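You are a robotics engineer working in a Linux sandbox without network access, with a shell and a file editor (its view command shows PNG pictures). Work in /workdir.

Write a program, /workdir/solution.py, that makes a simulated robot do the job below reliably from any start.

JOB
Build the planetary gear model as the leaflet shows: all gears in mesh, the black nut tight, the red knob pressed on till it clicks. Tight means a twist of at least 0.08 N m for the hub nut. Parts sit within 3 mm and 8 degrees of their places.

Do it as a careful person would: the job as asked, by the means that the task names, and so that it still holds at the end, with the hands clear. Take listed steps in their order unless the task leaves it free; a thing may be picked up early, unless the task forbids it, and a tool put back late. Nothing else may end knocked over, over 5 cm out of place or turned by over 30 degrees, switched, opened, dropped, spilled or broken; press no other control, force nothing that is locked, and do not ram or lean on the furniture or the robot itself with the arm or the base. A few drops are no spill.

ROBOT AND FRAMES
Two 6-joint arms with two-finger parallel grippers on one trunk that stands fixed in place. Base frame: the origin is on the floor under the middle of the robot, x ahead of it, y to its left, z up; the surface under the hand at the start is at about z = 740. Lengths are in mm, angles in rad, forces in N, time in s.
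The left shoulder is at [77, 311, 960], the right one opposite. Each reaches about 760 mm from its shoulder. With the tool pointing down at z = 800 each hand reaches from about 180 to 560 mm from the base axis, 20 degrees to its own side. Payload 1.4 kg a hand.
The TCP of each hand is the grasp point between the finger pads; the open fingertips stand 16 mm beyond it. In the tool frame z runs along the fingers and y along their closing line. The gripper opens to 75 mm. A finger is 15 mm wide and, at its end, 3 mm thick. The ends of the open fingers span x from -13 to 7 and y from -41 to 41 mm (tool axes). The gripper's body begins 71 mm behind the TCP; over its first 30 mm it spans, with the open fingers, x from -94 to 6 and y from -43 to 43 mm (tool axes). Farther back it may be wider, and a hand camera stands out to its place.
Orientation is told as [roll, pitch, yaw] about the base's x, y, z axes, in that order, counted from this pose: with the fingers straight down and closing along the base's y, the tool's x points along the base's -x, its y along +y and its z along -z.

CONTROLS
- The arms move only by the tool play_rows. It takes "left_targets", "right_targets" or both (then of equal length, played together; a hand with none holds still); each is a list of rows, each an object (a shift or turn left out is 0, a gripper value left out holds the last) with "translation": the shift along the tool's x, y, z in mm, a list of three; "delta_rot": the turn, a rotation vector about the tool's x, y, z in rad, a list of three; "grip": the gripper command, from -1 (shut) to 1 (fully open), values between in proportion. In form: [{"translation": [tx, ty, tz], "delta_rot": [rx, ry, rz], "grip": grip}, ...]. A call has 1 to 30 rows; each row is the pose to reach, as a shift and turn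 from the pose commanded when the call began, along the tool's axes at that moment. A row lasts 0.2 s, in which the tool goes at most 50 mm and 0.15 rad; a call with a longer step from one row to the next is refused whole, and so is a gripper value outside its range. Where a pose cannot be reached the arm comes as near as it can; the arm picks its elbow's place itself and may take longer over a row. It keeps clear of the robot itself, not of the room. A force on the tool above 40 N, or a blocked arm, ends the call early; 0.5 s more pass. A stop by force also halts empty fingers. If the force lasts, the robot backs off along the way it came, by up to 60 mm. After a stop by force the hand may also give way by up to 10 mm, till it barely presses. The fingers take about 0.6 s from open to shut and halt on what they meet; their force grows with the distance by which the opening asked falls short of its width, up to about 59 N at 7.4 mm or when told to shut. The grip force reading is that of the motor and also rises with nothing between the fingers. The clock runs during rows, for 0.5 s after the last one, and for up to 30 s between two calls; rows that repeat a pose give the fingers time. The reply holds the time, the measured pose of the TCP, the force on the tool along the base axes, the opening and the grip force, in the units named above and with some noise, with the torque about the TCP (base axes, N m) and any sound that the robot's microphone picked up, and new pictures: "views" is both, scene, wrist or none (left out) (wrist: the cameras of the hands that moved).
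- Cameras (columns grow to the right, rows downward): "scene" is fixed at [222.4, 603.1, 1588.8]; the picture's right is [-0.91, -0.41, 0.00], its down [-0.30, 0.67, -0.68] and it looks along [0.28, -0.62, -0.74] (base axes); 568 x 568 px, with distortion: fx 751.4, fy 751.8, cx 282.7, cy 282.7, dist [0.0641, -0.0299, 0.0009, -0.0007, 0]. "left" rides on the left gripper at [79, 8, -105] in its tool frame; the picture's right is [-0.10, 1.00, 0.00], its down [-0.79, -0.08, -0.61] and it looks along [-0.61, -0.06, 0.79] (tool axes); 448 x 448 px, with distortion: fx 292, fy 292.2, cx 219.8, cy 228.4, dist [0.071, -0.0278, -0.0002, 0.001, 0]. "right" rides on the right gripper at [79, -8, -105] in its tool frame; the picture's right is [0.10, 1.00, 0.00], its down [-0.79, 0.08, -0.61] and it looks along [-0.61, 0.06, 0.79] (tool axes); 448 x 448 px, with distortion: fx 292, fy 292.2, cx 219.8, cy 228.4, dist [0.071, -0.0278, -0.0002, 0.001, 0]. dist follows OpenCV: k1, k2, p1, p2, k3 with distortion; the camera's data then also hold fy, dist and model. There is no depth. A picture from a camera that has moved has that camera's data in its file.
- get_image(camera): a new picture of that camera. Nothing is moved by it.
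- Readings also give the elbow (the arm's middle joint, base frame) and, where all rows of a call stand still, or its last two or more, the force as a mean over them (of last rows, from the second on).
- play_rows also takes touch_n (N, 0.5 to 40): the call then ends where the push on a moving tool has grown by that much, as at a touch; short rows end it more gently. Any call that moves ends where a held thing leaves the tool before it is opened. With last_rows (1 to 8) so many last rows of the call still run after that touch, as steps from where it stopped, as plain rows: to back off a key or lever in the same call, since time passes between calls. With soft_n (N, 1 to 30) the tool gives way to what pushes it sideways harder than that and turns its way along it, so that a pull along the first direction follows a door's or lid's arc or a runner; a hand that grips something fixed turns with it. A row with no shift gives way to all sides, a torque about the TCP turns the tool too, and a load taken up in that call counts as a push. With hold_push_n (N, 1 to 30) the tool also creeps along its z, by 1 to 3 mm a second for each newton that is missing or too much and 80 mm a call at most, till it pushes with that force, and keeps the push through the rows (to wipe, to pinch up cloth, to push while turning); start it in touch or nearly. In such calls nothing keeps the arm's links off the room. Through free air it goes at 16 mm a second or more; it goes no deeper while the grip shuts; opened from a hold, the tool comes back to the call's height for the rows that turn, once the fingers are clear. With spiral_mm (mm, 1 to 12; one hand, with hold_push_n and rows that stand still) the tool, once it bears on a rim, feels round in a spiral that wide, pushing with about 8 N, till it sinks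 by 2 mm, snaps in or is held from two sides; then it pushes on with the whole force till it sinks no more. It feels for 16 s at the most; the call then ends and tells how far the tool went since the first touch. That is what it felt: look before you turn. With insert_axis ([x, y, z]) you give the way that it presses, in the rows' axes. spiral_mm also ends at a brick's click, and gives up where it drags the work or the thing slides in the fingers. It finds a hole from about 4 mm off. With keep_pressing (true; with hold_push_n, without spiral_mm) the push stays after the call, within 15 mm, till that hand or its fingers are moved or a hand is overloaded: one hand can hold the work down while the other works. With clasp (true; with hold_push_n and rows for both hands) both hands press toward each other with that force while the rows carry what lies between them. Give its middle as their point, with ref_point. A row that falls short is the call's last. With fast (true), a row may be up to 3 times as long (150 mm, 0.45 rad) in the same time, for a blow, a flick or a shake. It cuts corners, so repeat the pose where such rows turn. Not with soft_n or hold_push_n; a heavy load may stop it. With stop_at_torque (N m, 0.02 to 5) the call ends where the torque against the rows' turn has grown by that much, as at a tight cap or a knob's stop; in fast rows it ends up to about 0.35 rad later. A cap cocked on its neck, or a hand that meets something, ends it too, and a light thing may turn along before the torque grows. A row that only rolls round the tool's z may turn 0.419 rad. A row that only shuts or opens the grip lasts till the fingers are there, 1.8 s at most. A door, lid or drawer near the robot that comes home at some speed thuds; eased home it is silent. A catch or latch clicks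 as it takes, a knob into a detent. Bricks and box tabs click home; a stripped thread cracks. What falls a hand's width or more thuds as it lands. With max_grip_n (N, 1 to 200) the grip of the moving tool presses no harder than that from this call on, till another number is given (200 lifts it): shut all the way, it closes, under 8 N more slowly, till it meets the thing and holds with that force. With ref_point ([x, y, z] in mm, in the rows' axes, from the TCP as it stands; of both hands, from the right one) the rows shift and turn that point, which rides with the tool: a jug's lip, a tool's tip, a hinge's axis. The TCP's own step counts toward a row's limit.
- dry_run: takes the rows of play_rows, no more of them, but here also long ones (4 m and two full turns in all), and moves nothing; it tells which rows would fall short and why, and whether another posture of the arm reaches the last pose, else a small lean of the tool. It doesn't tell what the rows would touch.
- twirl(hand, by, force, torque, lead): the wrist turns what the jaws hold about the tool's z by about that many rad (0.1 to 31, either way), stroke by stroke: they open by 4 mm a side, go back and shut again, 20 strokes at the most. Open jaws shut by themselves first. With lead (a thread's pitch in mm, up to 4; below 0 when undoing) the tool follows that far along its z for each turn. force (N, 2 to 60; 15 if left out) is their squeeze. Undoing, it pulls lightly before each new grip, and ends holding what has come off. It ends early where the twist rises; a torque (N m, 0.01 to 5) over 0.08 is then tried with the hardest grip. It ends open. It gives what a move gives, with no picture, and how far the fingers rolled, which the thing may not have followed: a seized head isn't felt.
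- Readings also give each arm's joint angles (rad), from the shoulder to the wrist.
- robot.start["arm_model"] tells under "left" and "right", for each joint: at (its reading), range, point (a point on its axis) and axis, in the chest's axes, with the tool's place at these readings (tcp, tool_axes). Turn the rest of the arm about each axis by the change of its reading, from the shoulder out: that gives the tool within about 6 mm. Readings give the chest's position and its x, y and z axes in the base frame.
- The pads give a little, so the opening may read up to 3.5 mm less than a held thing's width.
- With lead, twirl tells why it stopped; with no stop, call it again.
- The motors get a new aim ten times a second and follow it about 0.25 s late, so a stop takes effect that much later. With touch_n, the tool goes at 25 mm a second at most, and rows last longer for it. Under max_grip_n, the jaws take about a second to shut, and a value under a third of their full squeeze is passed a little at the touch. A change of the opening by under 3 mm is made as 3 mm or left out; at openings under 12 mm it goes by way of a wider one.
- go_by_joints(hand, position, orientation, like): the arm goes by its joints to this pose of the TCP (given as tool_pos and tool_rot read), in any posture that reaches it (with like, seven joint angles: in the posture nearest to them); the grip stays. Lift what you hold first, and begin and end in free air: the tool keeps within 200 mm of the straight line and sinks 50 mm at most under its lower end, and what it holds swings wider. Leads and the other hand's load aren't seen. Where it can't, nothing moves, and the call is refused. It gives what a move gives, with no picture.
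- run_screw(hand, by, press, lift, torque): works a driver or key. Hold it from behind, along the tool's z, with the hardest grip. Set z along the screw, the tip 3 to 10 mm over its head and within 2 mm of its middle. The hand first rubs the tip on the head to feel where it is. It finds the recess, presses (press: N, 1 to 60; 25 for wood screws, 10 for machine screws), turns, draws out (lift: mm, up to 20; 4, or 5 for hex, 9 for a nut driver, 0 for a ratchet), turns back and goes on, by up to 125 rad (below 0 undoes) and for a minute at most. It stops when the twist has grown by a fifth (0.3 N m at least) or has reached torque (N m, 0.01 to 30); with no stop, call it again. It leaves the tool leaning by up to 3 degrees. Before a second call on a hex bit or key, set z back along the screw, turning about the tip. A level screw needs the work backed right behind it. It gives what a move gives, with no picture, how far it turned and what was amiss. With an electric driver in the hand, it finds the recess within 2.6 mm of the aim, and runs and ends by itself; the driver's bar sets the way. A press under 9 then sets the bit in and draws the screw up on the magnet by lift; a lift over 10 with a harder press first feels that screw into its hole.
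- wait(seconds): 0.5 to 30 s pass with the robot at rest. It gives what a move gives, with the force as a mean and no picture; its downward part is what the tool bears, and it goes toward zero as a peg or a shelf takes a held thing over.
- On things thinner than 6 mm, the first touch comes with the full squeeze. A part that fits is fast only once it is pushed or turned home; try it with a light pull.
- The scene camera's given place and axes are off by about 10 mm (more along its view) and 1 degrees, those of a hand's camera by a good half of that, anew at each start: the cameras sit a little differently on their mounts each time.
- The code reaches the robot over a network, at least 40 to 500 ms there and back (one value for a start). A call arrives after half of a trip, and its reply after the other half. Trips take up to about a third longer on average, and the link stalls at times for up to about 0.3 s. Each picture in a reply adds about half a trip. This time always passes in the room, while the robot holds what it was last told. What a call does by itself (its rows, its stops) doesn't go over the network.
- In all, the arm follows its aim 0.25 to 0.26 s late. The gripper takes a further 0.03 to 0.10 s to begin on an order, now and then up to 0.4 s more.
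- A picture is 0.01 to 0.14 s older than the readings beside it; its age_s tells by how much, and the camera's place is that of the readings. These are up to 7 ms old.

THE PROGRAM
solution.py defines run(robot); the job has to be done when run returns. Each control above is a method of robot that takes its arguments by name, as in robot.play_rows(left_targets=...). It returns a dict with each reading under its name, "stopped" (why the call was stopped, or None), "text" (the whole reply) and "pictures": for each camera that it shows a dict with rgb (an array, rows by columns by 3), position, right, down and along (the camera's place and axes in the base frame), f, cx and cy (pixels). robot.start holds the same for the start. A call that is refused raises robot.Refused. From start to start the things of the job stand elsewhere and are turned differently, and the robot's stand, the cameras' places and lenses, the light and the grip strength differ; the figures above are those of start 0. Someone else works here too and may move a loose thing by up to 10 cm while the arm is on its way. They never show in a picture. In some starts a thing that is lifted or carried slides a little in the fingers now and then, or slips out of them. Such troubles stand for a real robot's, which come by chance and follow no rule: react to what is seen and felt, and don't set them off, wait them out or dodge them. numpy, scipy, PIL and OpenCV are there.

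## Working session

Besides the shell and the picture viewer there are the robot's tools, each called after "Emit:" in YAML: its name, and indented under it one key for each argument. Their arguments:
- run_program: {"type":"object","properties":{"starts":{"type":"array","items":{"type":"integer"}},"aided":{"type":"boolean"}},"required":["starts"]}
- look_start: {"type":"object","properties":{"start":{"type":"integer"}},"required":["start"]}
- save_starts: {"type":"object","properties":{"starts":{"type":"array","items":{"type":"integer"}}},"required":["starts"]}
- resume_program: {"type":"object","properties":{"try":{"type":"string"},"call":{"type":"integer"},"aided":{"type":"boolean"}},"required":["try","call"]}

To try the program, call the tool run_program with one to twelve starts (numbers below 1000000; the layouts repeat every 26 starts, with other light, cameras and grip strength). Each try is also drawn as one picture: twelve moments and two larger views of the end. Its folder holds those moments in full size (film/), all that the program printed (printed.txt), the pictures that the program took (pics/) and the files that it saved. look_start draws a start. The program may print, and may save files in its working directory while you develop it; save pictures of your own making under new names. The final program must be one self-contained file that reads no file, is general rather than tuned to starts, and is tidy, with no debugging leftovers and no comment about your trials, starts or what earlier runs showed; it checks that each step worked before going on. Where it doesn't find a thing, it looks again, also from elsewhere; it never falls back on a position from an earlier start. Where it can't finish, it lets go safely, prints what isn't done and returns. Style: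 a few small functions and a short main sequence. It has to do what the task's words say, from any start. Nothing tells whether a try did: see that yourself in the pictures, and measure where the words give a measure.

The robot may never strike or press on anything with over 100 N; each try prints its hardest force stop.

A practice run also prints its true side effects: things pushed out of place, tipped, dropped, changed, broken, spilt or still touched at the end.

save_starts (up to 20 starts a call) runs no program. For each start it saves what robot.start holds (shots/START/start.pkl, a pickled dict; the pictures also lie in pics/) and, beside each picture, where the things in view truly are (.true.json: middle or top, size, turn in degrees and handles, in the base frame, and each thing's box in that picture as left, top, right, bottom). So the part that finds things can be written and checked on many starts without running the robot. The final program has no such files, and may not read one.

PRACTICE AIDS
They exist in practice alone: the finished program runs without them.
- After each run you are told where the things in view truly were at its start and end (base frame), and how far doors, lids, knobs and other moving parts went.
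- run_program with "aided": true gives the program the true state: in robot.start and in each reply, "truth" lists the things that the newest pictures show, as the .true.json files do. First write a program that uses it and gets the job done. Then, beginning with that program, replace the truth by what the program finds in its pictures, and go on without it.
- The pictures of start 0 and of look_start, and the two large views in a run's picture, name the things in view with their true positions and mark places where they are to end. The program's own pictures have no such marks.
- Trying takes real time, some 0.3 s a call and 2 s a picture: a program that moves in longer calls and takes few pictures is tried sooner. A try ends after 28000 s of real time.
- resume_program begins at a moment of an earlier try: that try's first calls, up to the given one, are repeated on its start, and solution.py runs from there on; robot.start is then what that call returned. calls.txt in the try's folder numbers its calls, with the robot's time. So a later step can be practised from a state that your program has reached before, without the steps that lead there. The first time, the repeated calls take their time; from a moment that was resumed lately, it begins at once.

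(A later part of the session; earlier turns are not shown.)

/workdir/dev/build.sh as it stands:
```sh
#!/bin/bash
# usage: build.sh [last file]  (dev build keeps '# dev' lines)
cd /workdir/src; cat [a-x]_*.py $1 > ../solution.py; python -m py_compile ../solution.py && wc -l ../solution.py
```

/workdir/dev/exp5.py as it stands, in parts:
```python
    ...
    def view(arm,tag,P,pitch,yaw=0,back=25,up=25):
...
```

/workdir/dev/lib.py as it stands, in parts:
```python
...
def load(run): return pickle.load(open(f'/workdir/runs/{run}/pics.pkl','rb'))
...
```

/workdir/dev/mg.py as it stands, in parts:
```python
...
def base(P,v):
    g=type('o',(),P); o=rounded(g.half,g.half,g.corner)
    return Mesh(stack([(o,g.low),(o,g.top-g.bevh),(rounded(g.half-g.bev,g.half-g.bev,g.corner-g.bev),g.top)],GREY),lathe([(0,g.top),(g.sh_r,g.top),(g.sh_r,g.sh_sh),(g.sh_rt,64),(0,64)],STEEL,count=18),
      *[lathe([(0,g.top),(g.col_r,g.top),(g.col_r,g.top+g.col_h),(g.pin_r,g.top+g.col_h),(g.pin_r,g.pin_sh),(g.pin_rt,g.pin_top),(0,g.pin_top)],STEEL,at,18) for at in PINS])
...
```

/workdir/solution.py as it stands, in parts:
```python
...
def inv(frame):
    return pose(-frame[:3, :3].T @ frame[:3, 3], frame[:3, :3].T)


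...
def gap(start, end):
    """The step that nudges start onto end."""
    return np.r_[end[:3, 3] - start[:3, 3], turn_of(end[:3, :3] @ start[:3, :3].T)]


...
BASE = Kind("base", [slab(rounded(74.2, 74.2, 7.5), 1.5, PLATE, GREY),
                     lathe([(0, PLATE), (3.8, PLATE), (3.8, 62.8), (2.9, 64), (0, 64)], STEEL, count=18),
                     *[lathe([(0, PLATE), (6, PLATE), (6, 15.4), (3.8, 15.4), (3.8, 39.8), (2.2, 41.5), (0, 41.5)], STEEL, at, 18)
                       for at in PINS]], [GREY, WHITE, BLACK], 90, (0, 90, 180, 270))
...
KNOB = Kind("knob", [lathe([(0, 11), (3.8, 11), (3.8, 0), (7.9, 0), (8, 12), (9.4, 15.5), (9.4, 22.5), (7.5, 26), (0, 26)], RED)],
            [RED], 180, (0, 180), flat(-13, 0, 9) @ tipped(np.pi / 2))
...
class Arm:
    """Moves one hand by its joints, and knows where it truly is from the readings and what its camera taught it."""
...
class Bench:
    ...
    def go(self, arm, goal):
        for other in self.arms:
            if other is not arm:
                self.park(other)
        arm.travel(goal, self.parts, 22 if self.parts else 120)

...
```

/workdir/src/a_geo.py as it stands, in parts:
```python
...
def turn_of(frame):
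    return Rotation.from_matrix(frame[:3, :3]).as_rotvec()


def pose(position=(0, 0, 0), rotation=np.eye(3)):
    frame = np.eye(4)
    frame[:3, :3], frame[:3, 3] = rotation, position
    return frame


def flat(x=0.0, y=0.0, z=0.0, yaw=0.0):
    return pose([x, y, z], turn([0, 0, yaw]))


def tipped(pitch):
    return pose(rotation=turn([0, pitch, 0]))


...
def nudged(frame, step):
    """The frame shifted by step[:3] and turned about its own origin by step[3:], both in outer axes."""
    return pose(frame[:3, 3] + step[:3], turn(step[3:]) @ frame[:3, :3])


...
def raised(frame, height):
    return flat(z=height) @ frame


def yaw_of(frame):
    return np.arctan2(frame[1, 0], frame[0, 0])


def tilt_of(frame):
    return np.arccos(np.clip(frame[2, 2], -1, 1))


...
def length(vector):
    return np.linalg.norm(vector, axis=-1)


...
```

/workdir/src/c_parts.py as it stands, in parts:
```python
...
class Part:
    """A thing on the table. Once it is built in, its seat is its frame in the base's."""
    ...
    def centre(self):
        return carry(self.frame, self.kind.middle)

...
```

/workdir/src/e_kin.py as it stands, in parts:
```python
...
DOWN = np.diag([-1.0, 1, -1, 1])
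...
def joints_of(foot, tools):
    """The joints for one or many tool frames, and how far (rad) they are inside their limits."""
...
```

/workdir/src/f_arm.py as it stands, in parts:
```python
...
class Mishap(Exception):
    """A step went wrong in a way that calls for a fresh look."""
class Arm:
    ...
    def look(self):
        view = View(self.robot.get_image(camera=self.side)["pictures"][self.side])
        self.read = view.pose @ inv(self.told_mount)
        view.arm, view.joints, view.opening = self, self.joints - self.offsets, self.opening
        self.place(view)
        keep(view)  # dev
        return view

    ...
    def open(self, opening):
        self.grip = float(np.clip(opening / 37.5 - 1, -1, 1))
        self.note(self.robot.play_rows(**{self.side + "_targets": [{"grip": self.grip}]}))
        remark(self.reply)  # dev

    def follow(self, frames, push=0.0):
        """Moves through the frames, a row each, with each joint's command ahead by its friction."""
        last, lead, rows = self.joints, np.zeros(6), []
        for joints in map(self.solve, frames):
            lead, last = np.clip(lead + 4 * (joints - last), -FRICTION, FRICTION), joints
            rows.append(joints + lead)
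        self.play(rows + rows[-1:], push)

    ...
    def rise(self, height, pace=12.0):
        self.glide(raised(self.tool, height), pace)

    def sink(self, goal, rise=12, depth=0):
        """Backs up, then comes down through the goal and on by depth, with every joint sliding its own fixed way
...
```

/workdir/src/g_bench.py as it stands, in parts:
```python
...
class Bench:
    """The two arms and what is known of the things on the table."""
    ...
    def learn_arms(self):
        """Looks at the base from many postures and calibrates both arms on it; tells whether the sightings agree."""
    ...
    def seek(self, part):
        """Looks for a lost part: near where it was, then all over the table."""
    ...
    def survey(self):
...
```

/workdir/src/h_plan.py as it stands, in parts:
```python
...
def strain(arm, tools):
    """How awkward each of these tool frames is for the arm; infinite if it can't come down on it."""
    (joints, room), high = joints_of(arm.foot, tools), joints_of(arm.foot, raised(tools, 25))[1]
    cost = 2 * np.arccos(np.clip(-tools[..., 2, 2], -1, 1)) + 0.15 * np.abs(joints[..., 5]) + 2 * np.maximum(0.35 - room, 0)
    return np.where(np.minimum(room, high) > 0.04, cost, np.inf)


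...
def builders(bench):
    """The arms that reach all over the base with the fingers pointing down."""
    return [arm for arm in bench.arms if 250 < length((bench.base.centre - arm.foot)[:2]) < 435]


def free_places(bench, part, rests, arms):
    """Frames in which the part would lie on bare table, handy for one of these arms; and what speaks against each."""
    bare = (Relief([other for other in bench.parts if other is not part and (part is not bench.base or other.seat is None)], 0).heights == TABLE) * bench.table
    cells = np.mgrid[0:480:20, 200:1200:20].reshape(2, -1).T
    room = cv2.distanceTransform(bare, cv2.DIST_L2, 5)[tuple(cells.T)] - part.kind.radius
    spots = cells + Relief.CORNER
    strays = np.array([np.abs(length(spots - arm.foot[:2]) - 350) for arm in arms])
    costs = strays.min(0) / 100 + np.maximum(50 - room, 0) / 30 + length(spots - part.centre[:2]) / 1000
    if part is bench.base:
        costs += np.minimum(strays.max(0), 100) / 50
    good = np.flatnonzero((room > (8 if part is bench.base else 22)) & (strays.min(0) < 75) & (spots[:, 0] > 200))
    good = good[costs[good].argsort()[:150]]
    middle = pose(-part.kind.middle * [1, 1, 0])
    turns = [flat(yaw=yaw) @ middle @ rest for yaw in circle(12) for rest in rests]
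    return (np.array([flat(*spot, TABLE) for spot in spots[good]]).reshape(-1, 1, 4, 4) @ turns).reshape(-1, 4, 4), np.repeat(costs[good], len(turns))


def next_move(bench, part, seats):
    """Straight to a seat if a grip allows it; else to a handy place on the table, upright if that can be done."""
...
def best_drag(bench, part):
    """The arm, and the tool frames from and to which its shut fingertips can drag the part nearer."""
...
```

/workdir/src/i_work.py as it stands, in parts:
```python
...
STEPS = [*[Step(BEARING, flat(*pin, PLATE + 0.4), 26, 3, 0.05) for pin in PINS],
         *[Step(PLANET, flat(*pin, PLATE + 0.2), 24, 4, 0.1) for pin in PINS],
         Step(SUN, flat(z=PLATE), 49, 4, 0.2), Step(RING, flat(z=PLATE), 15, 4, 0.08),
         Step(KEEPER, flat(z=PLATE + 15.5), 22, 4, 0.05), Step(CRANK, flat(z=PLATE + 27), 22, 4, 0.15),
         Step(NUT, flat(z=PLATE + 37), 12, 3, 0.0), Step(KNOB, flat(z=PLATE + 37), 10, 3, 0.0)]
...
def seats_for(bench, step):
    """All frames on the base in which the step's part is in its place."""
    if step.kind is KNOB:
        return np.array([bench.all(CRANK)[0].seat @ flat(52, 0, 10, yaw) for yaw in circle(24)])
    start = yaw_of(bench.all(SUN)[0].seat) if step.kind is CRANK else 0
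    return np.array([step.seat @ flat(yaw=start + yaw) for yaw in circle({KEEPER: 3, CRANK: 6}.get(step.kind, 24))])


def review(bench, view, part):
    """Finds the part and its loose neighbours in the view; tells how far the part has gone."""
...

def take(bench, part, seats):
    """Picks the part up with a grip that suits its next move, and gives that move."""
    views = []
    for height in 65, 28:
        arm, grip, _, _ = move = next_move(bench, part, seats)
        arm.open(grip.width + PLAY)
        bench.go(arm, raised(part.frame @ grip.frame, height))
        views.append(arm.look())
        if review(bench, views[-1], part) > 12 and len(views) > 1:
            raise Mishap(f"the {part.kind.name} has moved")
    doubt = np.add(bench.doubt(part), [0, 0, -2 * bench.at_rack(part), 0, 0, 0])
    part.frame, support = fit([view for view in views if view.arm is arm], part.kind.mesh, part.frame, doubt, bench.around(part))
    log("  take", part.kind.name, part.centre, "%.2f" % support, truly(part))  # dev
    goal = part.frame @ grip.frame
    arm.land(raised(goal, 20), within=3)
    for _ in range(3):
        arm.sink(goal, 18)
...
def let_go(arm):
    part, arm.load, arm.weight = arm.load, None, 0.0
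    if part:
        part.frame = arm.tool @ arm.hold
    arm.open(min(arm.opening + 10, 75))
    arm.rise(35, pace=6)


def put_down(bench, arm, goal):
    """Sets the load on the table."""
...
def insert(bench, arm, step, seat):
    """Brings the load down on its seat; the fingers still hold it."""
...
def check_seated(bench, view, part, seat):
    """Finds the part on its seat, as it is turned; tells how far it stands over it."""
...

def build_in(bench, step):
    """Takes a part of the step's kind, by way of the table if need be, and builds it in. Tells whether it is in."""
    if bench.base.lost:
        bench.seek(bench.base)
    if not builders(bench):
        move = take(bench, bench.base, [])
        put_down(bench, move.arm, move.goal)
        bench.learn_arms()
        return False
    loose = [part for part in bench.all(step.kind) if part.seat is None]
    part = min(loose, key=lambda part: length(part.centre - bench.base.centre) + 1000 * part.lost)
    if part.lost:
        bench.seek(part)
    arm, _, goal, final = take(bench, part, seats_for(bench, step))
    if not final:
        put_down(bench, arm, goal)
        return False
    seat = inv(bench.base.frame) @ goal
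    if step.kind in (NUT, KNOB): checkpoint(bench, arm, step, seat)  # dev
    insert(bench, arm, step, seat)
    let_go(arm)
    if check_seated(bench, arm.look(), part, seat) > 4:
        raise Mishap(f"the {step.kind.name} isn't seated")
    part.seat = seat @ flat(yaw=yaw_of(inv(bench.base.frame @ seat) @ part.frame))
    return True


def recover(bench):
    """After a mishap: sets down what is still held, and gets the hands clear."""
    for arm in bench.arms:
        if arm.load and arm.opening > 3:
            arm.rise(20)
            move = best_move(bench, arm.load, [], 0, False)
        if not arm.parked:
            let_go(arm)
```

```bash
cd /workdir; python - <<'E'
s=open('src/h_plan.py').read()
s=s.replace('''    strays = np.array([np.abs(length(spots - arm.foot[:2]) - 350) for arm in arms])
    costs = strays.min(0) / 100 + np.maximum(50 - room, 0) / 30 + length(spots - part.centre[:2]) / 1000
''','''    strays, ways = np.array([np.abs(length(spots - arm.foot[:2]) - 350) for arm in arms]), length(spots - part.centre[:2])
    costs = strays.min(0) / 100 + np.maximum((110 if part.kind is KNOB else 50) - room, 0) / 30 + ways / 1000 + (ways < 40)
''')
open('src/h_plan.py','w').write(s)
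E
python dev/tp.py | grep -o 'kn:.*\|FAIL.*' | tr '\n' ' '
cat > src/x_dev.py <<'E'
import pickle, time, os, traceback  # dev
PICS, TRUTH, T0 = [], {'calls': 0}, time.time()  # dev
np.set_printoptions(precision=1, suppress=True, linewidth=220, legacy='1.25')  # dev
def log(*things): print('%4d c%-4d' % (TRUTH.get('time', 0), TRUTH['calls']), *things, flush=True)  # dev
def remark(reply):  # dev
    TRUTH['time'] = reply['time']  # dev
    lines = [l for l in reply['text'].split('\n') if l and not l.startswith(('time', 'left_', 'right_', 'chest', 'left joints', 'right joints'))]  # dev
    if lines: log('   robot:', lines)  # dev
def keep(view):  # dev
    arm = view.arm; n = len(PICS); PICS.append(n)  # dev
    data = {k: getattr(view, k) for k in 'rgb focal centre dist pose tool joints opening'.split()}  # dev
    data.update(side=arm.side, offsets=arm.offsets.copy(), mount=arm.mount, time=TRUTH.get('time'), truth=TRUTH.get('truth'), load=arm.load and (arm.load.kind.name, arm.hold))  # dev
    data['parts'] = [(p.kind.name, p.frame) for p in TRUTH['bench'].parts] if 'bench' in TRUTH else []  # dev
    data['seats'] = [p.seat for p in TRUTH['bench'].parts]  # dev
    pickle.dump(data, open('v%03d.pkl' % n, 'wb')); view.number = n  # dev
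class Spy:  # dev
    def __init__(self, robot): self.robot = robot; self.start = robot.start; self.Refused = robot.Refused; TRUTH['truth'] = robot.start.get('truth')  # dev
    def __getattr__(self, name):  # dev
        thing = getattr(self.robot, name)  # dev
        def call(**kw):  # dev
            TRUTH['calls'] += 1; reply = thing(**kw)  # dev
            if name == 'get_image': TRUTH['truth'] = reply.get('truth')  # dev
            return reply  # dev
        return call  # dev
def truly(part):  # dev
    near = [t for t in TRUTH.get('truth') or [] if t['name'].replace('gear base', 'base').replace('ball bearing', 'ball').replace('crank knob', 'knob').count(part.kind.name.replace('bearing', 'ball'))]  # dev
    if not near: return ''  # dev
    t = min(near, key=lambda t: length(part.centre - t['centre']))  # dev
    return 'TRUE-me %s foot %s tilt %s yaw %s' % (t['centre'] - part.centre, t['foot_top_z'], t['tilt'], t['yaw'])  # dev
def checkpoint(bench, tag=''):  # dev
    P = bench.parts; ix = lambda p: p and P.index(p)  # dev
    pickle.dump(dict(parts=[(p.kind.name, p.frame, p.seat, p.lost) for p in P], table=bench.table, calls=TRUTH['calls'], arms=[dict({k: v for k, v in vars(a).items() if k not in ('robot', 'reply')}, load=ix(a.load)) for a in bench.arms]), open('c%04d.pkl' % TRUTH['calls'], 'wb'))  # dev
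    log('checkpoint', tag)  # dev
def restore(robot, path):  # dev
    d = pickle.load(open(path, 'rb')); b = Bench.__new__(Bench); TRUTH.update(bench=b, calls=d['calls'])  # dev
    K = {k.name: k for k in globals().values() if isinstance(k, Kind)}  # dev
    b.robot, b.table, b.sightings, b.parts, b.arms = robot, d['table'], [], [], []  # dev
    for k, f, s, l in d['parts']: p = Part(K[k], f); p.seat, p.lost = s, l; b.parts.append(p)  # dev
    for v in d['arms']: a = Arm.__new__(Arm); vars(a).update(v, robot=robot, load=v['load'] is not None and b.parts[v['load']] or None); b.arms.append(a)  # dev
    b.base = b.all(BASE)[0]; return b  # dev
E
python - <<'E'
s=open('/workdir/src/i_work.py').read()
s=s.replace('''        arm, grip, _, _ = move = next_move(bench, part, seats)
        arm.open''','''        move = next_move(bench, part, seats)
        if not move:
            return draw_near(bench, part)
        arm, grip = move[:2]
        arm.open''')
s=s.replace('''def take(bench, part, seats):
    """Picks the part up with a grip that suits its next move, and gives that move."""''','''def draw_near(bench, part):
    """Drags a part that no grip reaches toward the robot, with the shut fingers pressed on its top."""
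    views = []
    for height in 70, 30:
        arm, start, end = best_drag(bench, part)
        arm.open(0)
        bench.go(arm, raised(start, height))
        review(bench, arm.look(), part)
    arm, start, end = best_drag(bench, part)
    arm.open(0)
    bench.go(arm, raised(start, 18))
    arm.sink(start, 15)
    log("   drag from", gap(start, arm.tool))  # dev
    arm.follow([start] * 3 + [nudged(start, gap(start, end) * share) for share in np.linspace(0, 1, 16)], 2.5)
    log("   drag to", gap(end, arm.tool))  # dev
    part.frame = pose((arm.tool - start)[:3, 3] * [1, 1, 0]) @ part.frame
    arm.rise(40)


def take(bench, part, seats):
    """Picks the part up with a grip that suits its next move, and gives that move; or only drags it nearer."""''').replace('''    views = []
    for height in 70, 30:''','''    for height in 70, 30:''')
a=s.index('def build_in(')
s=s[:a]+'''def build_in(bench, step):
    """Takes a part of the step's kind, by way of the table if need be, and builds it in. Tells whether it is in."""
    if bench.base.lost:
        bench.seek(bench.base)
    loose = [part for part in bench.all(step.kind) if part.seat is None] if builders(bench) else [bench.base]
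    part = min(loose, key=lambda part: length(part.centre - bench.base.centre) + 1000 * part.lost)
    if part.lost:
        bench.seek(part)
    move = take(bench, part, [] if part is bench.base else seats_for(bench, step))
    if not move or not move.final:
        if move:
            put_down(bench, move.arm, move.goal)
        if part is bench.base:
            bench.learn_arms()
        return False
    arm, seat = move.arm, inv(bench.base.frame) @ move.goal
    TRUTH['seat'] = seat  # dev
    insert(bench, arm, step, seat)
    let_go(arm)
    if check_seated(bench, arm.look(), part, seat) > 4:
        raise Mishap(f"the {step.kind.name} isn't seated")
    part.seat = seat @ flat(yaw=yaw_of(inv(bench.base.frame @ seat) @ part.frame))
    return True


def recover(bench):
    """After a mishap: sets down what is still held, and lifts the hands clear."""
    for arm in bench.arms:
        if arm.load and arm.opening > 3:
            part = arm.load
            arm.rise(20)
            goals, costs = free_places(bench, part, [part.kind.rests[0] if tilt_of(part.frame) > 1 else np.eye(4)], [arm])
            put_down(bench, arm, goals[(costs + strain(arm, goals @ inv(arm.hold))).argmin()])
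        elif not arm.parked:
            let_go(arm)


'''
open('/workdir/src/i_work.py','w').write(s)
E
cat > src/z_try.py <<'E'
def run(robot):
    bench = Bench(Spy(robot))
    bench.survey()
    for step in STEPS[:10]:
        checkpoint(bench, step.kind.name)
        for attempt in range(5):
            try:
                if build_in(bench, step):
                    break
            except Mishap as trouble:
                log("MISHAP", trouble)
                recover(bench)
        else:
            log("GAVE UP", step.kind.name); break
    checkpoint(bench, 'end')
E
dev/build.sh z_try.py
```

```text
kn:R6R0 2s kn:R5L0 2s kn:L8R0 3s kn:L8R0 3s kn:R6R0 3s kn:R0R6R0 4s kn:R5L0 2s kn:L8L0 2s kn:R5R0 1s kn:R8R0 2s kn:R6R0 3s kn:R7R0 3s kn:R8R0 2s kn:R0R7R0 2s kn:L6L0 2s kn:R5R0 1s kn:R6R0 2s kn:R7R0 2s kn:R7L0 3s kn:R0L6L0 3s kn:R5R0 2s kn:R7R0 2s kn:R6L0 3s kn:R7L0 3s kn:R6R0 1s kn:R0R6R0 2s kn:R0L8L0 3s kn:L0L7L0 3s kn:R7R0 2s kn:R8R0 2s kn:R8R0 2s kn:R8R0 2s kn:R8R0 2s kn:R5R0 2s kn:R5R0 4s kn:R0R7R0 4s kn:L0L6L0 3s kn:L0L6L0 3s kn:R7R0 2s kn:R8R0 2s kn:R7R0 2s kn:R7R0 2s kn:R4R7R0 2s kn:R4R6R0 3s kn:R8L0 2s kn:L8L0 2s kn:L6R0 3s kn:R0R6R0 4s kn:R7R0 2s kn:R0R6R0 3s kn:R0R6R0 3s kn:L7R0 3s 1332 ../solution.py
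```

Emit:
run_program:
  starts: [3,4]
  aided: true

```text
start 3: the program ran to its end; ended at 336 s after 169 calls; force stops 0; side effects: none; picture: runs/014_start3/film.png
truly, at the start (base frame, mm): gear base middle [327.0, 45.0, 772.0], turned 162.0 degrees; ball bearing middle [466.0, 299.0, 752.0], turned -85.0 degrees; planet gear middle [563.0, 365.0, 748.0], turned -8.0 degrees; ball bearing middle [460.0, 260.0, 755.0], turned -90.0 degrees; planet gear middle [632.0, 412.0, 748.0], turned 4.0 degrees; ball bearing middle [460.0, 208.0, 755.0], turned -90.0 degrees; planet gear middle [621.0, -34.0, 748.0], turned 80.0 degrees; sun gear middle [623.0, 125.0, 758.0], turned -141.0 degrees; ring gear middle [613.0, -176.0, 747.0], turned 17.0 degrees; three-armed keeper middle [551.0, 241.0, 744.0], turned 87.0 degrees; crank arm middle [534.0, 27.0, 750.0], turned 146.0 degrees; hub nut middle [400.0, -107.0, 747.0], turned 124.0 degrees; crank knob middle [370.0, -220.0, 749.0], turned -80.0 degrees
truly, at the end (base frame, mm): gear base middle [323.0, 40.0, 772.0], turned 159.0 degrees; ball bearing middle [389.0, 209.0, 743.0], turned -51.0 degrees; planet gear middle [563.0, 365.0, 748.0], turned -8.0 degrees; ball bearing middle [386.0, 429.0, 743.0], turned -60.0 degrees; planet gear middle [632.0, 412.0, 748.0], turned 4.0 degrees; planet gear middle [621.0, -34.0, 748.0], turned 80.0 degrees; sun gear middle [623.0, 125.0, 758.0], turned -141.0 degrees; ring gear middle [613.0, -176.0, 747.0], turned 17.0 degrees; three-armed keeper middle [551.0, 241.0, 744.0], turned 87.0 degrees
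1 c132    hold 39 [ 0.7 -0.3 -0.9 -0.1  0.4 -0.4] 0.48
 274 c133     put [-1.2  0.8 -0.7  0.   0.   0. ]
 277 c135  plan bearing left [370. 160. 740.] cost 1.90 tilt 0.40 rolls [-0.6, 0.1]
 285 c140    notice keeper [] []
 285 c140  rack [462.1 249.7 735.2] [-0.   0.2 88.8] 0.61
 285 c140    bearing [457.  248.3 747.2] 0.0 0.60 TRUE-me [ 9.  50.7  1.3] foot [744.0, 760.0] tilt 23 yaw -85.0
 285 c140    bearing [468.5 288.7 744.1] 22.0 0.60 TRUE-me [-2.9 11.5  4.6] foot [744.0, 760.0] tilt 23 yaw -85.0
 285 c140    noticed 40 bearing [468.9 287.5 747.4] [-0.9  0.1 -3.1] TRUE-me [-2.9 11.5  4.6] foot [744.0, 760.0] tilt 23 yaw -85.0
 285 c140  plan bearing left [370. 160. 740.] cost 1.23 tilt 0.13 rolls [-1.0, -0.1]
 289 c143    notice keeper [] []
 289 c143  rack [462.8 248.6 737.5] [-0.4  0.8 88.5] 0.56
 289 c143    bearing [469.5 288.3 746.4] 24.0 0.63 TRUE-me [-3.9 12.1  2.4] foot [744.0, 760.0] tilt 23 yaw -85.0
 289 c143    noticed 41 bearing [469.9 286.9 749.6] [ 1.  -0.6  2.3] TRUE-me [-3.9 12.1  2.4] foot [744.0, 760.0] tilt 23 yaw -85.0
 289 c143    take bearing [469.6 287.5 751. ] 0.53 TRUE-me [-3.6 11.5  1. ] foot [744.0, 760.0] tilt 23 yaw -85.0
 292 c144     land [-1.5  1.7 -3.1] [ 0.5  0.4 -0.1] [-0.7 -7.5 -3.2  2.6 -6.5  2.6] [ 1.9 -6.2 -4.8  4.8 -3.  -2.2]
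 295 c145     sink [-1.   0.7 -2.1] [ 0.3  0.3 -0. ]
 296 c146     shut 20.7 21
 305 c151    hold 42 [ 0.7 -0.3 -1.1  0.1 -2.2 -0.1] 0.64
 308 c152     put [ 1.4 -0.  -0.5  0.  -0.   0. ]
 311 c154  plan bearing left [390. 200. 740.] cost 0.38 tilt 0.00 rolls [0.1, 0.0]
 315 c157    notice bearing ['0.70', '0.15'] ['0.53', '0.25']
 315 c157    noticed 43 bearing [368.6 160.5 742.7] [ 0.   0.5 -0.8] TRUE-me [-0.6  9.5  0.3] foot [740.0, 747.0] tilt 0 yaw -49.0
 315 c157  plan bearing left [390. 200. 740.] cost 0.35 tilt 0.00 rolls [0.1, 0.0]
 318 c160    notice bearing ['0.68', '0.18'] ['0.47', '0.00']
 318 c160    noticed 44 bearing [368.7 159.7 744.4] [ 0.  -0.8  1.7] TRUE-me [-0.7 10.3 -1.4] foot [740.0, 747.0] tilt 0 yaw -49.0
 318 c160    take bearing [367.3 160.6 746.6] 0.45 TRUE-me [ 0.7  9.4 -3.6] foot [740.0, 747.0] tilt 0 yaw -49.0
 321 c161     land [-0.1  0.7 -1.4] [ 0.1 -0.1  0.4] [-1.1 -1.8 -3.9  5.7 -2.9 -6.4] [ 2.3 -5.5 -3.2  2.5 -1.8  0.3]
 324 c162     sink [ 0.1 -0.1  0.1] [0.1 0.  0.1]
 325 c163     shut 20.4 21
 328 c166    hold 45 [-0.4 -0.1  1.3 -0.1  1.5 -0. ] 0.52
 332 c167     put [ 0.3  0.3 -1.7  0.   0.   0. ]
 335 c169  GAVE UP bearing
 335 c169  checkpoint end

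start 4: the program crashed; ended at 285 s after 124 calls; force stops 0; side effects: pg bearing2 is still touched; picture: runs/014_start4/film.png
truly, at the start (base frame, mm): gear base middle [562.0, -8.0, 772.0], turned 146.0 degrees; ball bearing middle [460.0, 262.0, 755.0], turned -90.0 degrees; planet gear middle [357.0, 170.0, 748.0], turned -108.0 degrees; ball bearing middle [460.0, 210.0, 755.0], turned -90.0 degrees; planet gear middle [331.0, 267.0, 748.0], turned -103.0 degrees; ball bearing middle [460.0, 158.0, 755.0], turned -90.0 degrees; planet gear middle [407.0, 11.0, 748.0], turned -66.0 degrees; sun gear middle [507.0, 316.0, 758.0], turned -112.0 degrees; ring gear middle [448.0, -363.0, 747.0], turned -157.0 degrees; three-armed keeper middle [638.0, 257.0, 744.0], turned 90.0 degrees; crank arm middle [331.0, -108.0, 750.0], turned 126.0 degrees; hub nut middle [573.0, -232.0, 747.0], turned -178.0 degrees; crank knob middle [531.0, -187.0, 749.0], turned 102.0 degrees
truly, at the end (base frame, mm): gear base middle [384.0, 347.0, 779.0], turned -90.0 degrees; ball bearing middle [460.0, 264.0, 758.0], turned -92.0 degrees; planet gear middle [415.0, 245.0, 748.0], turned 172.0 degrees; ball bearing middle [460.0, 210.0, 755.0], turned -90.0 degrees; planet gear middle [289.0, 291.0, 748.0], turned -72.0 degrees; ball bearing middle [420.0, 347.0, 780.0], turned -52.0 degrees; planet gear middle [407.0, 11.0, 748.0], turned -66.0 degrees; sun gear middle [507.0, 316.0, 758.0], turned -112.0 degrees; ring gear middle [448.0, -363.0, 747.0], turned -157.0 degrees; three-armed keeper middle [638.0, 257.0, 744.0], turned 90.0 degrees; crank arm middle [331.0, -108.0, 750.0], turned 126.0 degrees; crank knob middle [531.0, -187.0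, 749.0], turned 102.0 degrees
0.44
 231 c108    base 33 [-0.2 -0.8  0.3 -0.1 -0.  -0.1] 0.56
 237 c109     insert [-0.3 -0.1 18.9  0.1  0.2  0.2]
 243 c110     wiggled [-0.3  0.  14.5  0.1 -0.4 -0.2]
 249 c111     wiggled [-0.4  0.3 10.7 -0.3  0.1 -0.3]
 255 c112     wiggled [-0.1  0.4  8.1  0.3 -0.2 -0.3]
 261 c114     land [ 2.2 -3.7 10.8] [-1.1 -0.6  0.2] [ -0.8  24.5   9.1 -12.1   1.   -1.9] [ 1.8 -8.3 -7.4  9.2  0.5  3.2]
 264 c115     land [ 2.6 -4.1  9.7] [-1.3 -0.7  0.3] [-1.5 25.1  4.2 -2.7  1.2 -4.2] [  2.4 -18.4  -9.1  10.2   0.    4.9]
 267 c116     land [ 2.6 -4.   9.1] [-1.4 -0.7  0.1] [-1.1 25.1  1.8  0.3  1.1 -0.6] [  2.9 -20.   -9.8  10.1  -0.4   5.1]
 267 c117    hold 34 [ 0.5 -0.  -0.5 -0.  -2.1  0.1] 0.36
 267 c117    base 34 [-2.1 -0.8 11.  -6.3  0.4 -1.6] 0.39
 273 c118     insert [ -0.3 -10.7   1.1  -2.5   0.2   0.1]
 273 c119    hold 35 [-0.1 -0.  -0.1  0.  -0.1  0.2] 0.32
 273 c119    base 35 [ 1.4 -8.5 -7.4  1.9  1.  -1.4] 0.34
 273 c119    base 35 [ -1.3 -21.6 -10.6   7.   -2.1  -2.1] 0.23
 273 c119  MISHAP the base isn't where it was
 284 c124    hold 36 [ 0.7  0.2  0.   0.1 -1.6  0.1] 0.27
Traceback (most recent call last):
  File "solution.py", line 1325, in run
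    if build_in(bench, step):
       ~~~~~~~~^^^^^^^^^^^^^
  File "solution.py", line 1258, in build_in
    insert(bench, arm, step, seat)
    ~~~~~~^^^^^^^^^^^^^^^^^^^^^^^^
  File "solution.py", line 1223, in insert
    line_up(bench, arm, seat)  # dev
    ~~~~~~~^^^^^^^^^^^^^^^^^^
  File "solution.py", line 1194, in line_up
    raise Mishap("the base isn't where it was")
<run_path>.Mishap: the base isn't where it was

During handling of the above exception, another exception occurred:

Traceback (most recent call last):
  File "solution.py", line 1329, in run
    recover(bench)
    ~~~~~~~^^^^^^^
  File "solution.py", line 1273, in recover
    put_down(bench, arm, goals[(costs + strain(arm, goals @ inv(arm.hold))).argmin()])
    ~~~~~~~~^^^^^^^^^^^^^^^^^^^^^^^^^^^^^^^^^^^^^^^^^^^^^^^^^^^^^^^^^^^^^^^^^^^^^^^^^^
  File "solution.py", line 1178, in put_down
    check_hold(arm, arm.look())
    ~~~~~~~~~~^^^^^^^^^^^^^^^^^
  File "solution.py", line 1161, in check_hold
    raise Mishap(f"the {kind.name} has shifted in the fingers")
<run_path>.Mishap: the bearing has shifted in the fingers
```

```bash
cd /workdir; cut -c1-200 runs/014_start4/printed.txt | grep -v 'sight\|spot' | head -90
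```

```text
 119 c62   fingers [-1.   0.2 -0.1] 0.6247839036280441
 119 c62   fingers [-1.3 -0.1  0. ] 0.5223867280461044
 119 c62   calibrated 1.00 [(array([-12.8,  -1.1,   0.4, -21.7,  23. ,  48.7]), array([ 3.6, -1.9,  1.7, -3.6, -4.7,  0.7])), (array([ 14.3,  -0.9,  -5.2, -10.1, -36.6,  27.5]), array([ 4.5,  5.2, -5.
 137 c67   rack [460.8 208.  740.2] [ 1.1  0.9 89.9] 0.49
 137 c67     bearing [461.8 260.9 751.1] 1.0 0.52 TRUE-me [-1.9  1.1  0.4] foot [752.0, 759.0] tilt 0 yaw -90.0
 137 c67     bearing [461.6 155.4 751. ] 1.0 0.51 TRUE-me [-1.7  2.6  0.5] foot [752.0, 759.0] tilt 0 yaw -90.0
 137 c67     bearing [461.2 208.1 752.2] 1.0 0.37 TRUE-me [-1.2  1.9 -0.7] foot [752.0, 759.0] tilt 0 yaw -90.0
 137 c67   checkpoint bearing
 137 c67   plan base right [250.  20. 740.] cost 4.61 tilt 0.45 rolls [-0.1, 0.0]
 147 c71     base 28 [ 0.4 -1.1 -0.2 -0.1  0.1 -0. ] 0.65
 147 c71   plan base right [250.  20. 740.] cost 4.32 tilt 0.45 rolls [-0.1, 0.0]
 153 c75     base 29 [-0.6  0.6 -0.5  0.1  0.   0.1] 0.62
 153 c75     take base [566.4 -10.7 772.9] 0.58 TRUE-me [-4.4  2.7 -0.9] foot [740.0, 804.0] tilt 0 yaw 146.0
 157 c76      land [1.3 0.8 2.4] [-0.2 -0.3  0.1] [ -1.6  -6.8  22.1 -12.6   4.6  -2.6] [ 0.6  2.7 -8.9  5.  -1.9  1.1]
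 161 c77      sink [-0.3 -0.4 -1.9] [-0.1  0.2  0.3]
 162 c78      shut 7.3 7.6
 179 c84      put [ 0.4  3.2 -3.2  0.  -0.  -0. ]
 189 c88      robot: ["right hand out of reach, approached as far as the arm can: row 17 (row 17: the arm would meet the robot's body; short by 5.0 mm and 0.087 rad)"]
 189 c88   MISHAP out of reach
 194 c91   plan bearing left final cost 1.53 tilt 0.02 rolls [0.1, -0.0]
 205 c95   rack [462.2 208.6 741.4] [ 0.6  1.6 89.7] 0.51
 205 c95     bearing [462.8 260.8 753. ] 1.0 0.56 TRUE-me [-2.9  1.2 -1.5] foot [752.0, 759.0] tilt 0 yaw -90.0
 205 c95     bearing [462.6 208.5 753.3] 1.0 0.52 TRUE-me [-2.7  1.5 -1.8] foot [752.0, 759.0] tilt 0 yaw -90.0
 205 c95     bearing [462.5 156.4 754. ] 1.0 0.40 TRUE-me [-2.6  1.6 -2.5] foot [752.0, 759.0] tilt 0 yaw -90.0
 205 c95     noticed 30 bearing [462.6 156.4 757.5] [0.9 1.  3. ] TRUE-me [-2.6  1.6 -2.5] foot [752.0, 759.0] tilt 0 yaw -90.0
 205 c95   plan bearing left final cost 1.26 tilt 0.03 rolls [0.1, -0.0]
 209 c98   rack [461.5 208.  741.8] [ 0.5  1.6 89.6] 0.49
 209 c98     bearing [462.2 259.3 753.5] 1.0 0.61 TRUE-me [-2.2  2.7 -2. ] foot [752.0, 759.0] tilt 0 yaw -90.0
 209 c98     bearing [462.  207.3 753.7] 1.0 0.60 TRUE-me [-2.1  2.7 -2.2] foot [752.0, 759.0] tilt 0 yaw -90.0
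 209 c98     bearing [461.5 155.3 754.4] 1.0 0.36 TRUE-me [-1.6  2.7 -2.9] foot [752.0, 759.0] tilt 0 yaw -90.0
 209 c98     noticed 31 bearing [461.6 155.3 757.9] [-1.1 -1.1  0.5] TRUE-me [-1.6  2.7 -2.9] foot [752.0, 759.0] tilt 0 yaw -90.0
 209 c98     take bearing [461.7 155.6 758. ] 0.38 TRUE-me [-1.7  2.4 -3. ] foot [752.0, 759.0] tilt 0 yaw -90.0
 213 c99      land [-0.2  1.3 -0.7] [0.1 0.3 0.3] [-3.  -3.6  3.  -4.1  0.  -2.2] [ 1.2  1.4 -1.2  1.6 -0.   0.9]
 216 c100     sink [0.4 0.9 0.8] [-0.2 -0.   0.3]
 218 c101     shut 20.8 21
 227 c106    hold 32 [ 0.1 -0.3 -0.2  0.   0.2  0.3] 0.42
 227 c106    base 32 [-1.  -4.7  2.5 -0.2  0.3  0. ] 0.58
 231 c107     land [ 0.7 -0.3  1.4] [ 0.1 -0.1  0.3] [-0.8 -0.1  6.3 -6.7 -2.2 -4. ] [ 1.5  1.5 -3.7  4.3  0.9  2.5]
 231 c108    hold 33 [-0.2  0.1  0.1  0.   0.2  0.1] 0.44
 231 c108    base 33 [-0.2 -0.8  0.3 -0.1 -0.  -0.1] 0.56
 237 c109     insert [-0.3 -0.1 18.9  0.1  0.2  0.2]
 243 c110     wiggled [-0.3  0.  14.5  0.1 -0.4 -0.2]
 249 c111     wiggled [-0.4  0.3 10.7 -0.3  0.1 -0.3]
 255 c112     wiggled [-0.1  0.4  8.1  0.3 -0.2 -0.3]
 261 c114     land [ 2.2 -3.7 10.8] [-1.1 -0.6  0.2] [ -0.8  24.5   9.1 -12.1   1.   -1.9] [ 1.8 -8.3 -7.4  9.2  0.5  3.2]
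 264 c115     land [ 2.6 -4.1  9.7] [-1.3 -0.7  0.3] [-1.5 25.1  4.2 -2.7  1.2 -4.2] [  2.4 -18.4  -9.1  10.2   0.    4.9]
 267 c116     land [ 2.6 -4.   9.1] [-1.4 -0.7  0.1] [-1.1 25.1  1.8  0.3  1.1 -0.6] [  2.9 -20.   -9.8  10.1  -0.4   5.1]
 267 c117    hold 34 [ 0.5 -0.  -0.5 -0.  -2.1  0.1] 0.36
 267 c117    base 34 [-2.1 -0.8 11.  -6.3  0.4 -1.6] 0.39
 273 c118     insert [ -0.3 -10.7   1.1  -2.5   0.2   0.1]
 273 c119    hold 35 [-0.1 -0.  -0.1  0.  -0.1  0.2] 0.32
 273 c119    base 35 [ 1.4 -8.5 -7.4  1.9  1.  -1.4] 0.34
 273 c119    base 35 [ -1.3 -21.6 -10.6   7.   -2.1  -2.1] 0.23
 273 c119  MISHAP the base isn't where it was
 284 c124    hold 36 [ 0.7  0.2  0.   0.1 -1.6  0.1] 0.27
Traceback (most recent call last):
  File "solution.py", line 1325, in run
    if build_in(bench, step):
       ~~~~~~~~^^^^^^^^^^^^^
  File "solution.py", line 1258, in build_in
    insert(bench, arm, step, seat)
    ~~~~~~^^^^^^^^^^^^^^^^^^^^^^^^
  File "solution.py", line 1223, in insert
    line_up(bench, arm, seat)  # dev
    ~~~~~~~^^^^^^^^^^^^^^^^^^
  File "solution.py", line 1194, in line_up
    raise Mishap("the base isn't where it was")
<run_path>.Mishap: the base isn't where it was

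During handling of the above exception, another exception occurred:

Traceback (most recent call last):
  File "solution.py", line 1329, in run
    recover(bench)
    ~~~~~~~^^^^^^^
  File "solution.py", line 1273, in recover
    put_down(bench, arm, goals[(costs + strain(arm, goals @ inv(arm.hold))).argmin()])
    ~~~~~~~~^^^^^^^^^^^^^^^^^^^^^^^^^^^^^^^^^^^^^^^^^^^^^^^^^^^^^^^^^^^^^^^^^^^^^^^^^^
  File "solution.py", line 1178, in put_down
    check_hold(arm, arm.look())
    ~~~~~~~~~~^^^^^^^^^^^^^^^^^
  File "solution.py", line 1161, in check_hold
    raise Mishap(f"the {kind.name} has shifted in the fingers")
<run_path>.Mishap: the bearing has shifted in the fingers
```

```bash
cd /workdir; cut -c1-200 runs/014_start3/printed.txt | grep  'calib\|plan\|MISH\|insert\|wigg\|seat\|robot' | head -60
```

```text
 104 c62   calibrated 0.56 [(array([ -8.5,  -0. ,   5.4,  14.1, -26.7,  75.9]), array([-1.7, -2.5, -3.1, -0. , -6. ,  1.5])), (array([-18.1,  -1.5,   0.5, -25.3,  -6.8,  73.7]), array([-11.6,   1.5,  
 104 c62   spot planet [('0.85', array([622., -47.])), ('0.85', array([622., -47.])), ('0.83', array([618., -45.])), ('0.82', array([569., 353.])), ('0.81', array([566., 352.])), ('0.80', array([619.,
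 121 c67   plan bearing left final cost 1.31 tilt 0.02 rolls [-0.0, 0.0]
 125 c70   plan bearing left final cost 1.26 tilt 0.02 rolls [-0.0, 0.0]
 151 c84      insert [-0.5  0.9 21.   0.1  0.1 -0. ]
 157 c85      wiggled [-0.6  0.9 20.3  0.1  0.  -0.1]
 162 c86      wiggled [-0.6  1.1 18.1  0.2  0.3 -0.1]
 168 c87      wiggled [-0.8  1.3 13.8  0.1  0.1 -0.3]
 184 c93      insert [-1.  -3.4  6.9 -0.7  0.3  0.2]
 190 c94      wiggled [-1.  -2.9  6.3 -0.7  0.3 -0.3]
 195 c95      wiggled [-0.9 -2.9  5.6 -0.8  0.5 -0.4]
 201 c96      wiggled [-0.8 -2.9  4.5 -0.7  0.5 -0.3]
 217 c102     insert [-3.8 -4.3  4.3 -0.9  1.1 -0. ]
 223 c103     wiggled [-4.  -3.9 -3.9 -0.5  0.6 -0.4]
 223 c104     seated? [-1.   0.5 15.2 -7.2  7.8  0.7] TRUE-me [ 1.8  7.  -2. ] foot [767.0, 777.0] tilt 8 yaw -126.0
 227 c107    seated 35 bearing [-0.1  0.1 14.  -1.6  0.9  0.2] 0.57 TRUE-me [ 1.7  8.  -0.1] foot [767.0, 777.0] tilt 8 yaw -125.0
 227 c107  MISHAP the bearing isn't seated
 230 c109  plan bearing left final cost 1.31 tilt 0.03 rolls [-0.0, -0.0]
 232 c112  MISHAP the bearing isn't where it was
 236 c114  plan bearing left [390. 420. 740.] cost 0.91 tilt 0.01 rolls [-0.1, -0.1]
 240 c117  plan bearing left [390. 420. 740.] cost 0.87 tilt 0.02 rolls [-0.1, -0.1]
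 277 c135  plan bearing left [370. 160. 740.] cost 1.90 tilt 0.40 rolls [-0.6, 0.1]
 285 c140  plan bearing left [370. 160. 740.] cost 1.23 tilt 0.13 rolls [-1.0, -0.1]
 311 c154  plan bearing left [390. 200. 740.] cost 0.38 tilt 0.00 rolls [0.1, 0.0]
 315 c157  plan bearing left [390. 200. 740.] cost 0.35 tilt 0.00 rolls [0.1, 0.0]
```

View /workdir/runs/014_start4/film.png

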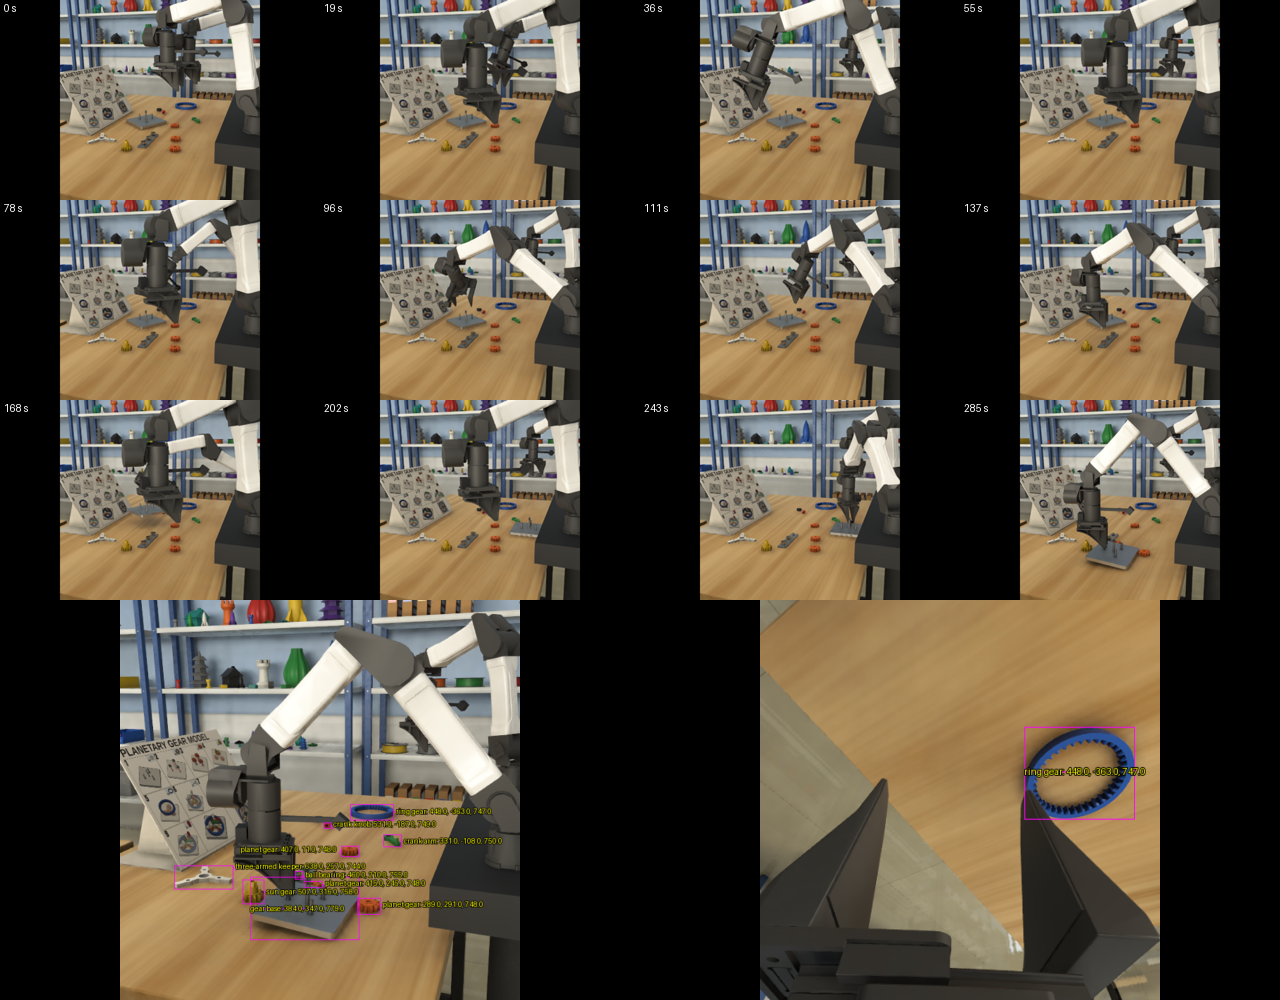

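```bash
cd /workdir; cat > src/z_probe.py <<'E'
def run(robot):
    b=Bench(Spy(robot)); rng=np.random.default_rng(0); out=[]
    for a in b.arms:
        b.go(a,flat(*a.foot[:2],0,-a.sign*.6)@flat(330,0,900)@DOWN)
        n=0
        while n<260:
            f=flat(*a.foot[:2],0,-a.sign*rng.uniform(-.5,1.35))@flat(rng.uniform(150,420),0,rng.uniform(750,930),rng.uniform(-1.9,1.9))@tipped(-rng.choice([0,0,0.25,.5,.8,-.3]))@DOWN
            j,room=joints_of(a.foot,f)
            if room<.02 or f[0,3]<150: continue
            n+=1; s=inv(a.aim)@f
            try: t=robot.dry_run(**{a.side+'_targets':[{'translation':list(s[:3,3]),'delta_rot':list(turn_of(s))}]})['text']
            except robot.Refused as e: t='REF '+str(e)
            out.append((a.side,f,j,t))
    pickle.dump(out,open('dry.pkl','wb')); print(out[0][3])
E
dev/build.sh z_probe.py
```

```text
1331 ../solution.py
```

Emit:
run_program:
  starts: [4]
  aided: true

```text
start 4: the program ran to its end; ended at 253 s after 526 calls; force stops 0; side effects: none; picture: runs/015_start4/film.png
truly, at the start (base frame, mm): gear base middle [562.0, -8.0, 772.0], turned 146.0 degrees; ball bearing middle [460.0, 262.0, 755.0], turned -90.0 degrees; planet gear middle [357.0, 170.0, 748.0], turned -108.0 degrees; ball bearing middle [460.0, 210.0, 755.0], turned -90.0 degrees; planet gear middle [331.0, 267.0, 748.0], turned -103.0 degrees; ball bearing middle [460.0, 158.0, 755.0], turned -90.0 degrees; planet gear middle [407.0, 11.0, 748.0], turned -66.0 degrees; sun gear middle [507.0, 316.0, 758.0], turned -112.0 degrees; ring gear middle [448.0, -363.0, 747.0], turned -157.0 degrees; three-armed keeper middle [638.0, 257.0, 744.0], turned 90.0 degrees; crank arm middle [331.0, -108.0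, 750.0], turned 126.0 degrees; hub nut middle [573.0, -232.0, 747.0], turned -178.0 degrees; crank knob middle [531.0, -187.0, 749.0], turned 102.0 degrees
truly, at the end (base frame, mm): gear base middle [562.0, -8.0, 772.0], turned 146.0 degrees; ball bearing middle [460.0, 262.0, 755.0], turned -90.0 degrees; planet gear middle [357.0, 170.0, 748.0], turned -108.0 degrees; ball bearing middle [460.0, 210.0, 755.0], turned -90.0 degrees; planet gear middle [331.0, 267.0, 748.0], turned -103.0 degrees; ball bearing middle [460.0, 158.0, 755.0], turned -90.0 degrees; planet gear middle [407.0, 11.0, 748.0], turned -66.0 degrees; sun gear middle [507.0, 316.0, 758.0], turned -112.0 degrees; ring gear middle [448.0, -363.0, 747.0], turned -157.0 degrees; three-armed keeper middle [638.0, 257.0, 744.0], turned 90.0 degrees; crank arm middle [331.0, -108.0, 750.0], turned 126.0 degrees; hub nut middle [573.0, -232.0, 747.0], turned -178.0 degrees; crank knob middle [531.0, -187.0, 749.0], turned 102.0 degrees
every row is in reach
```

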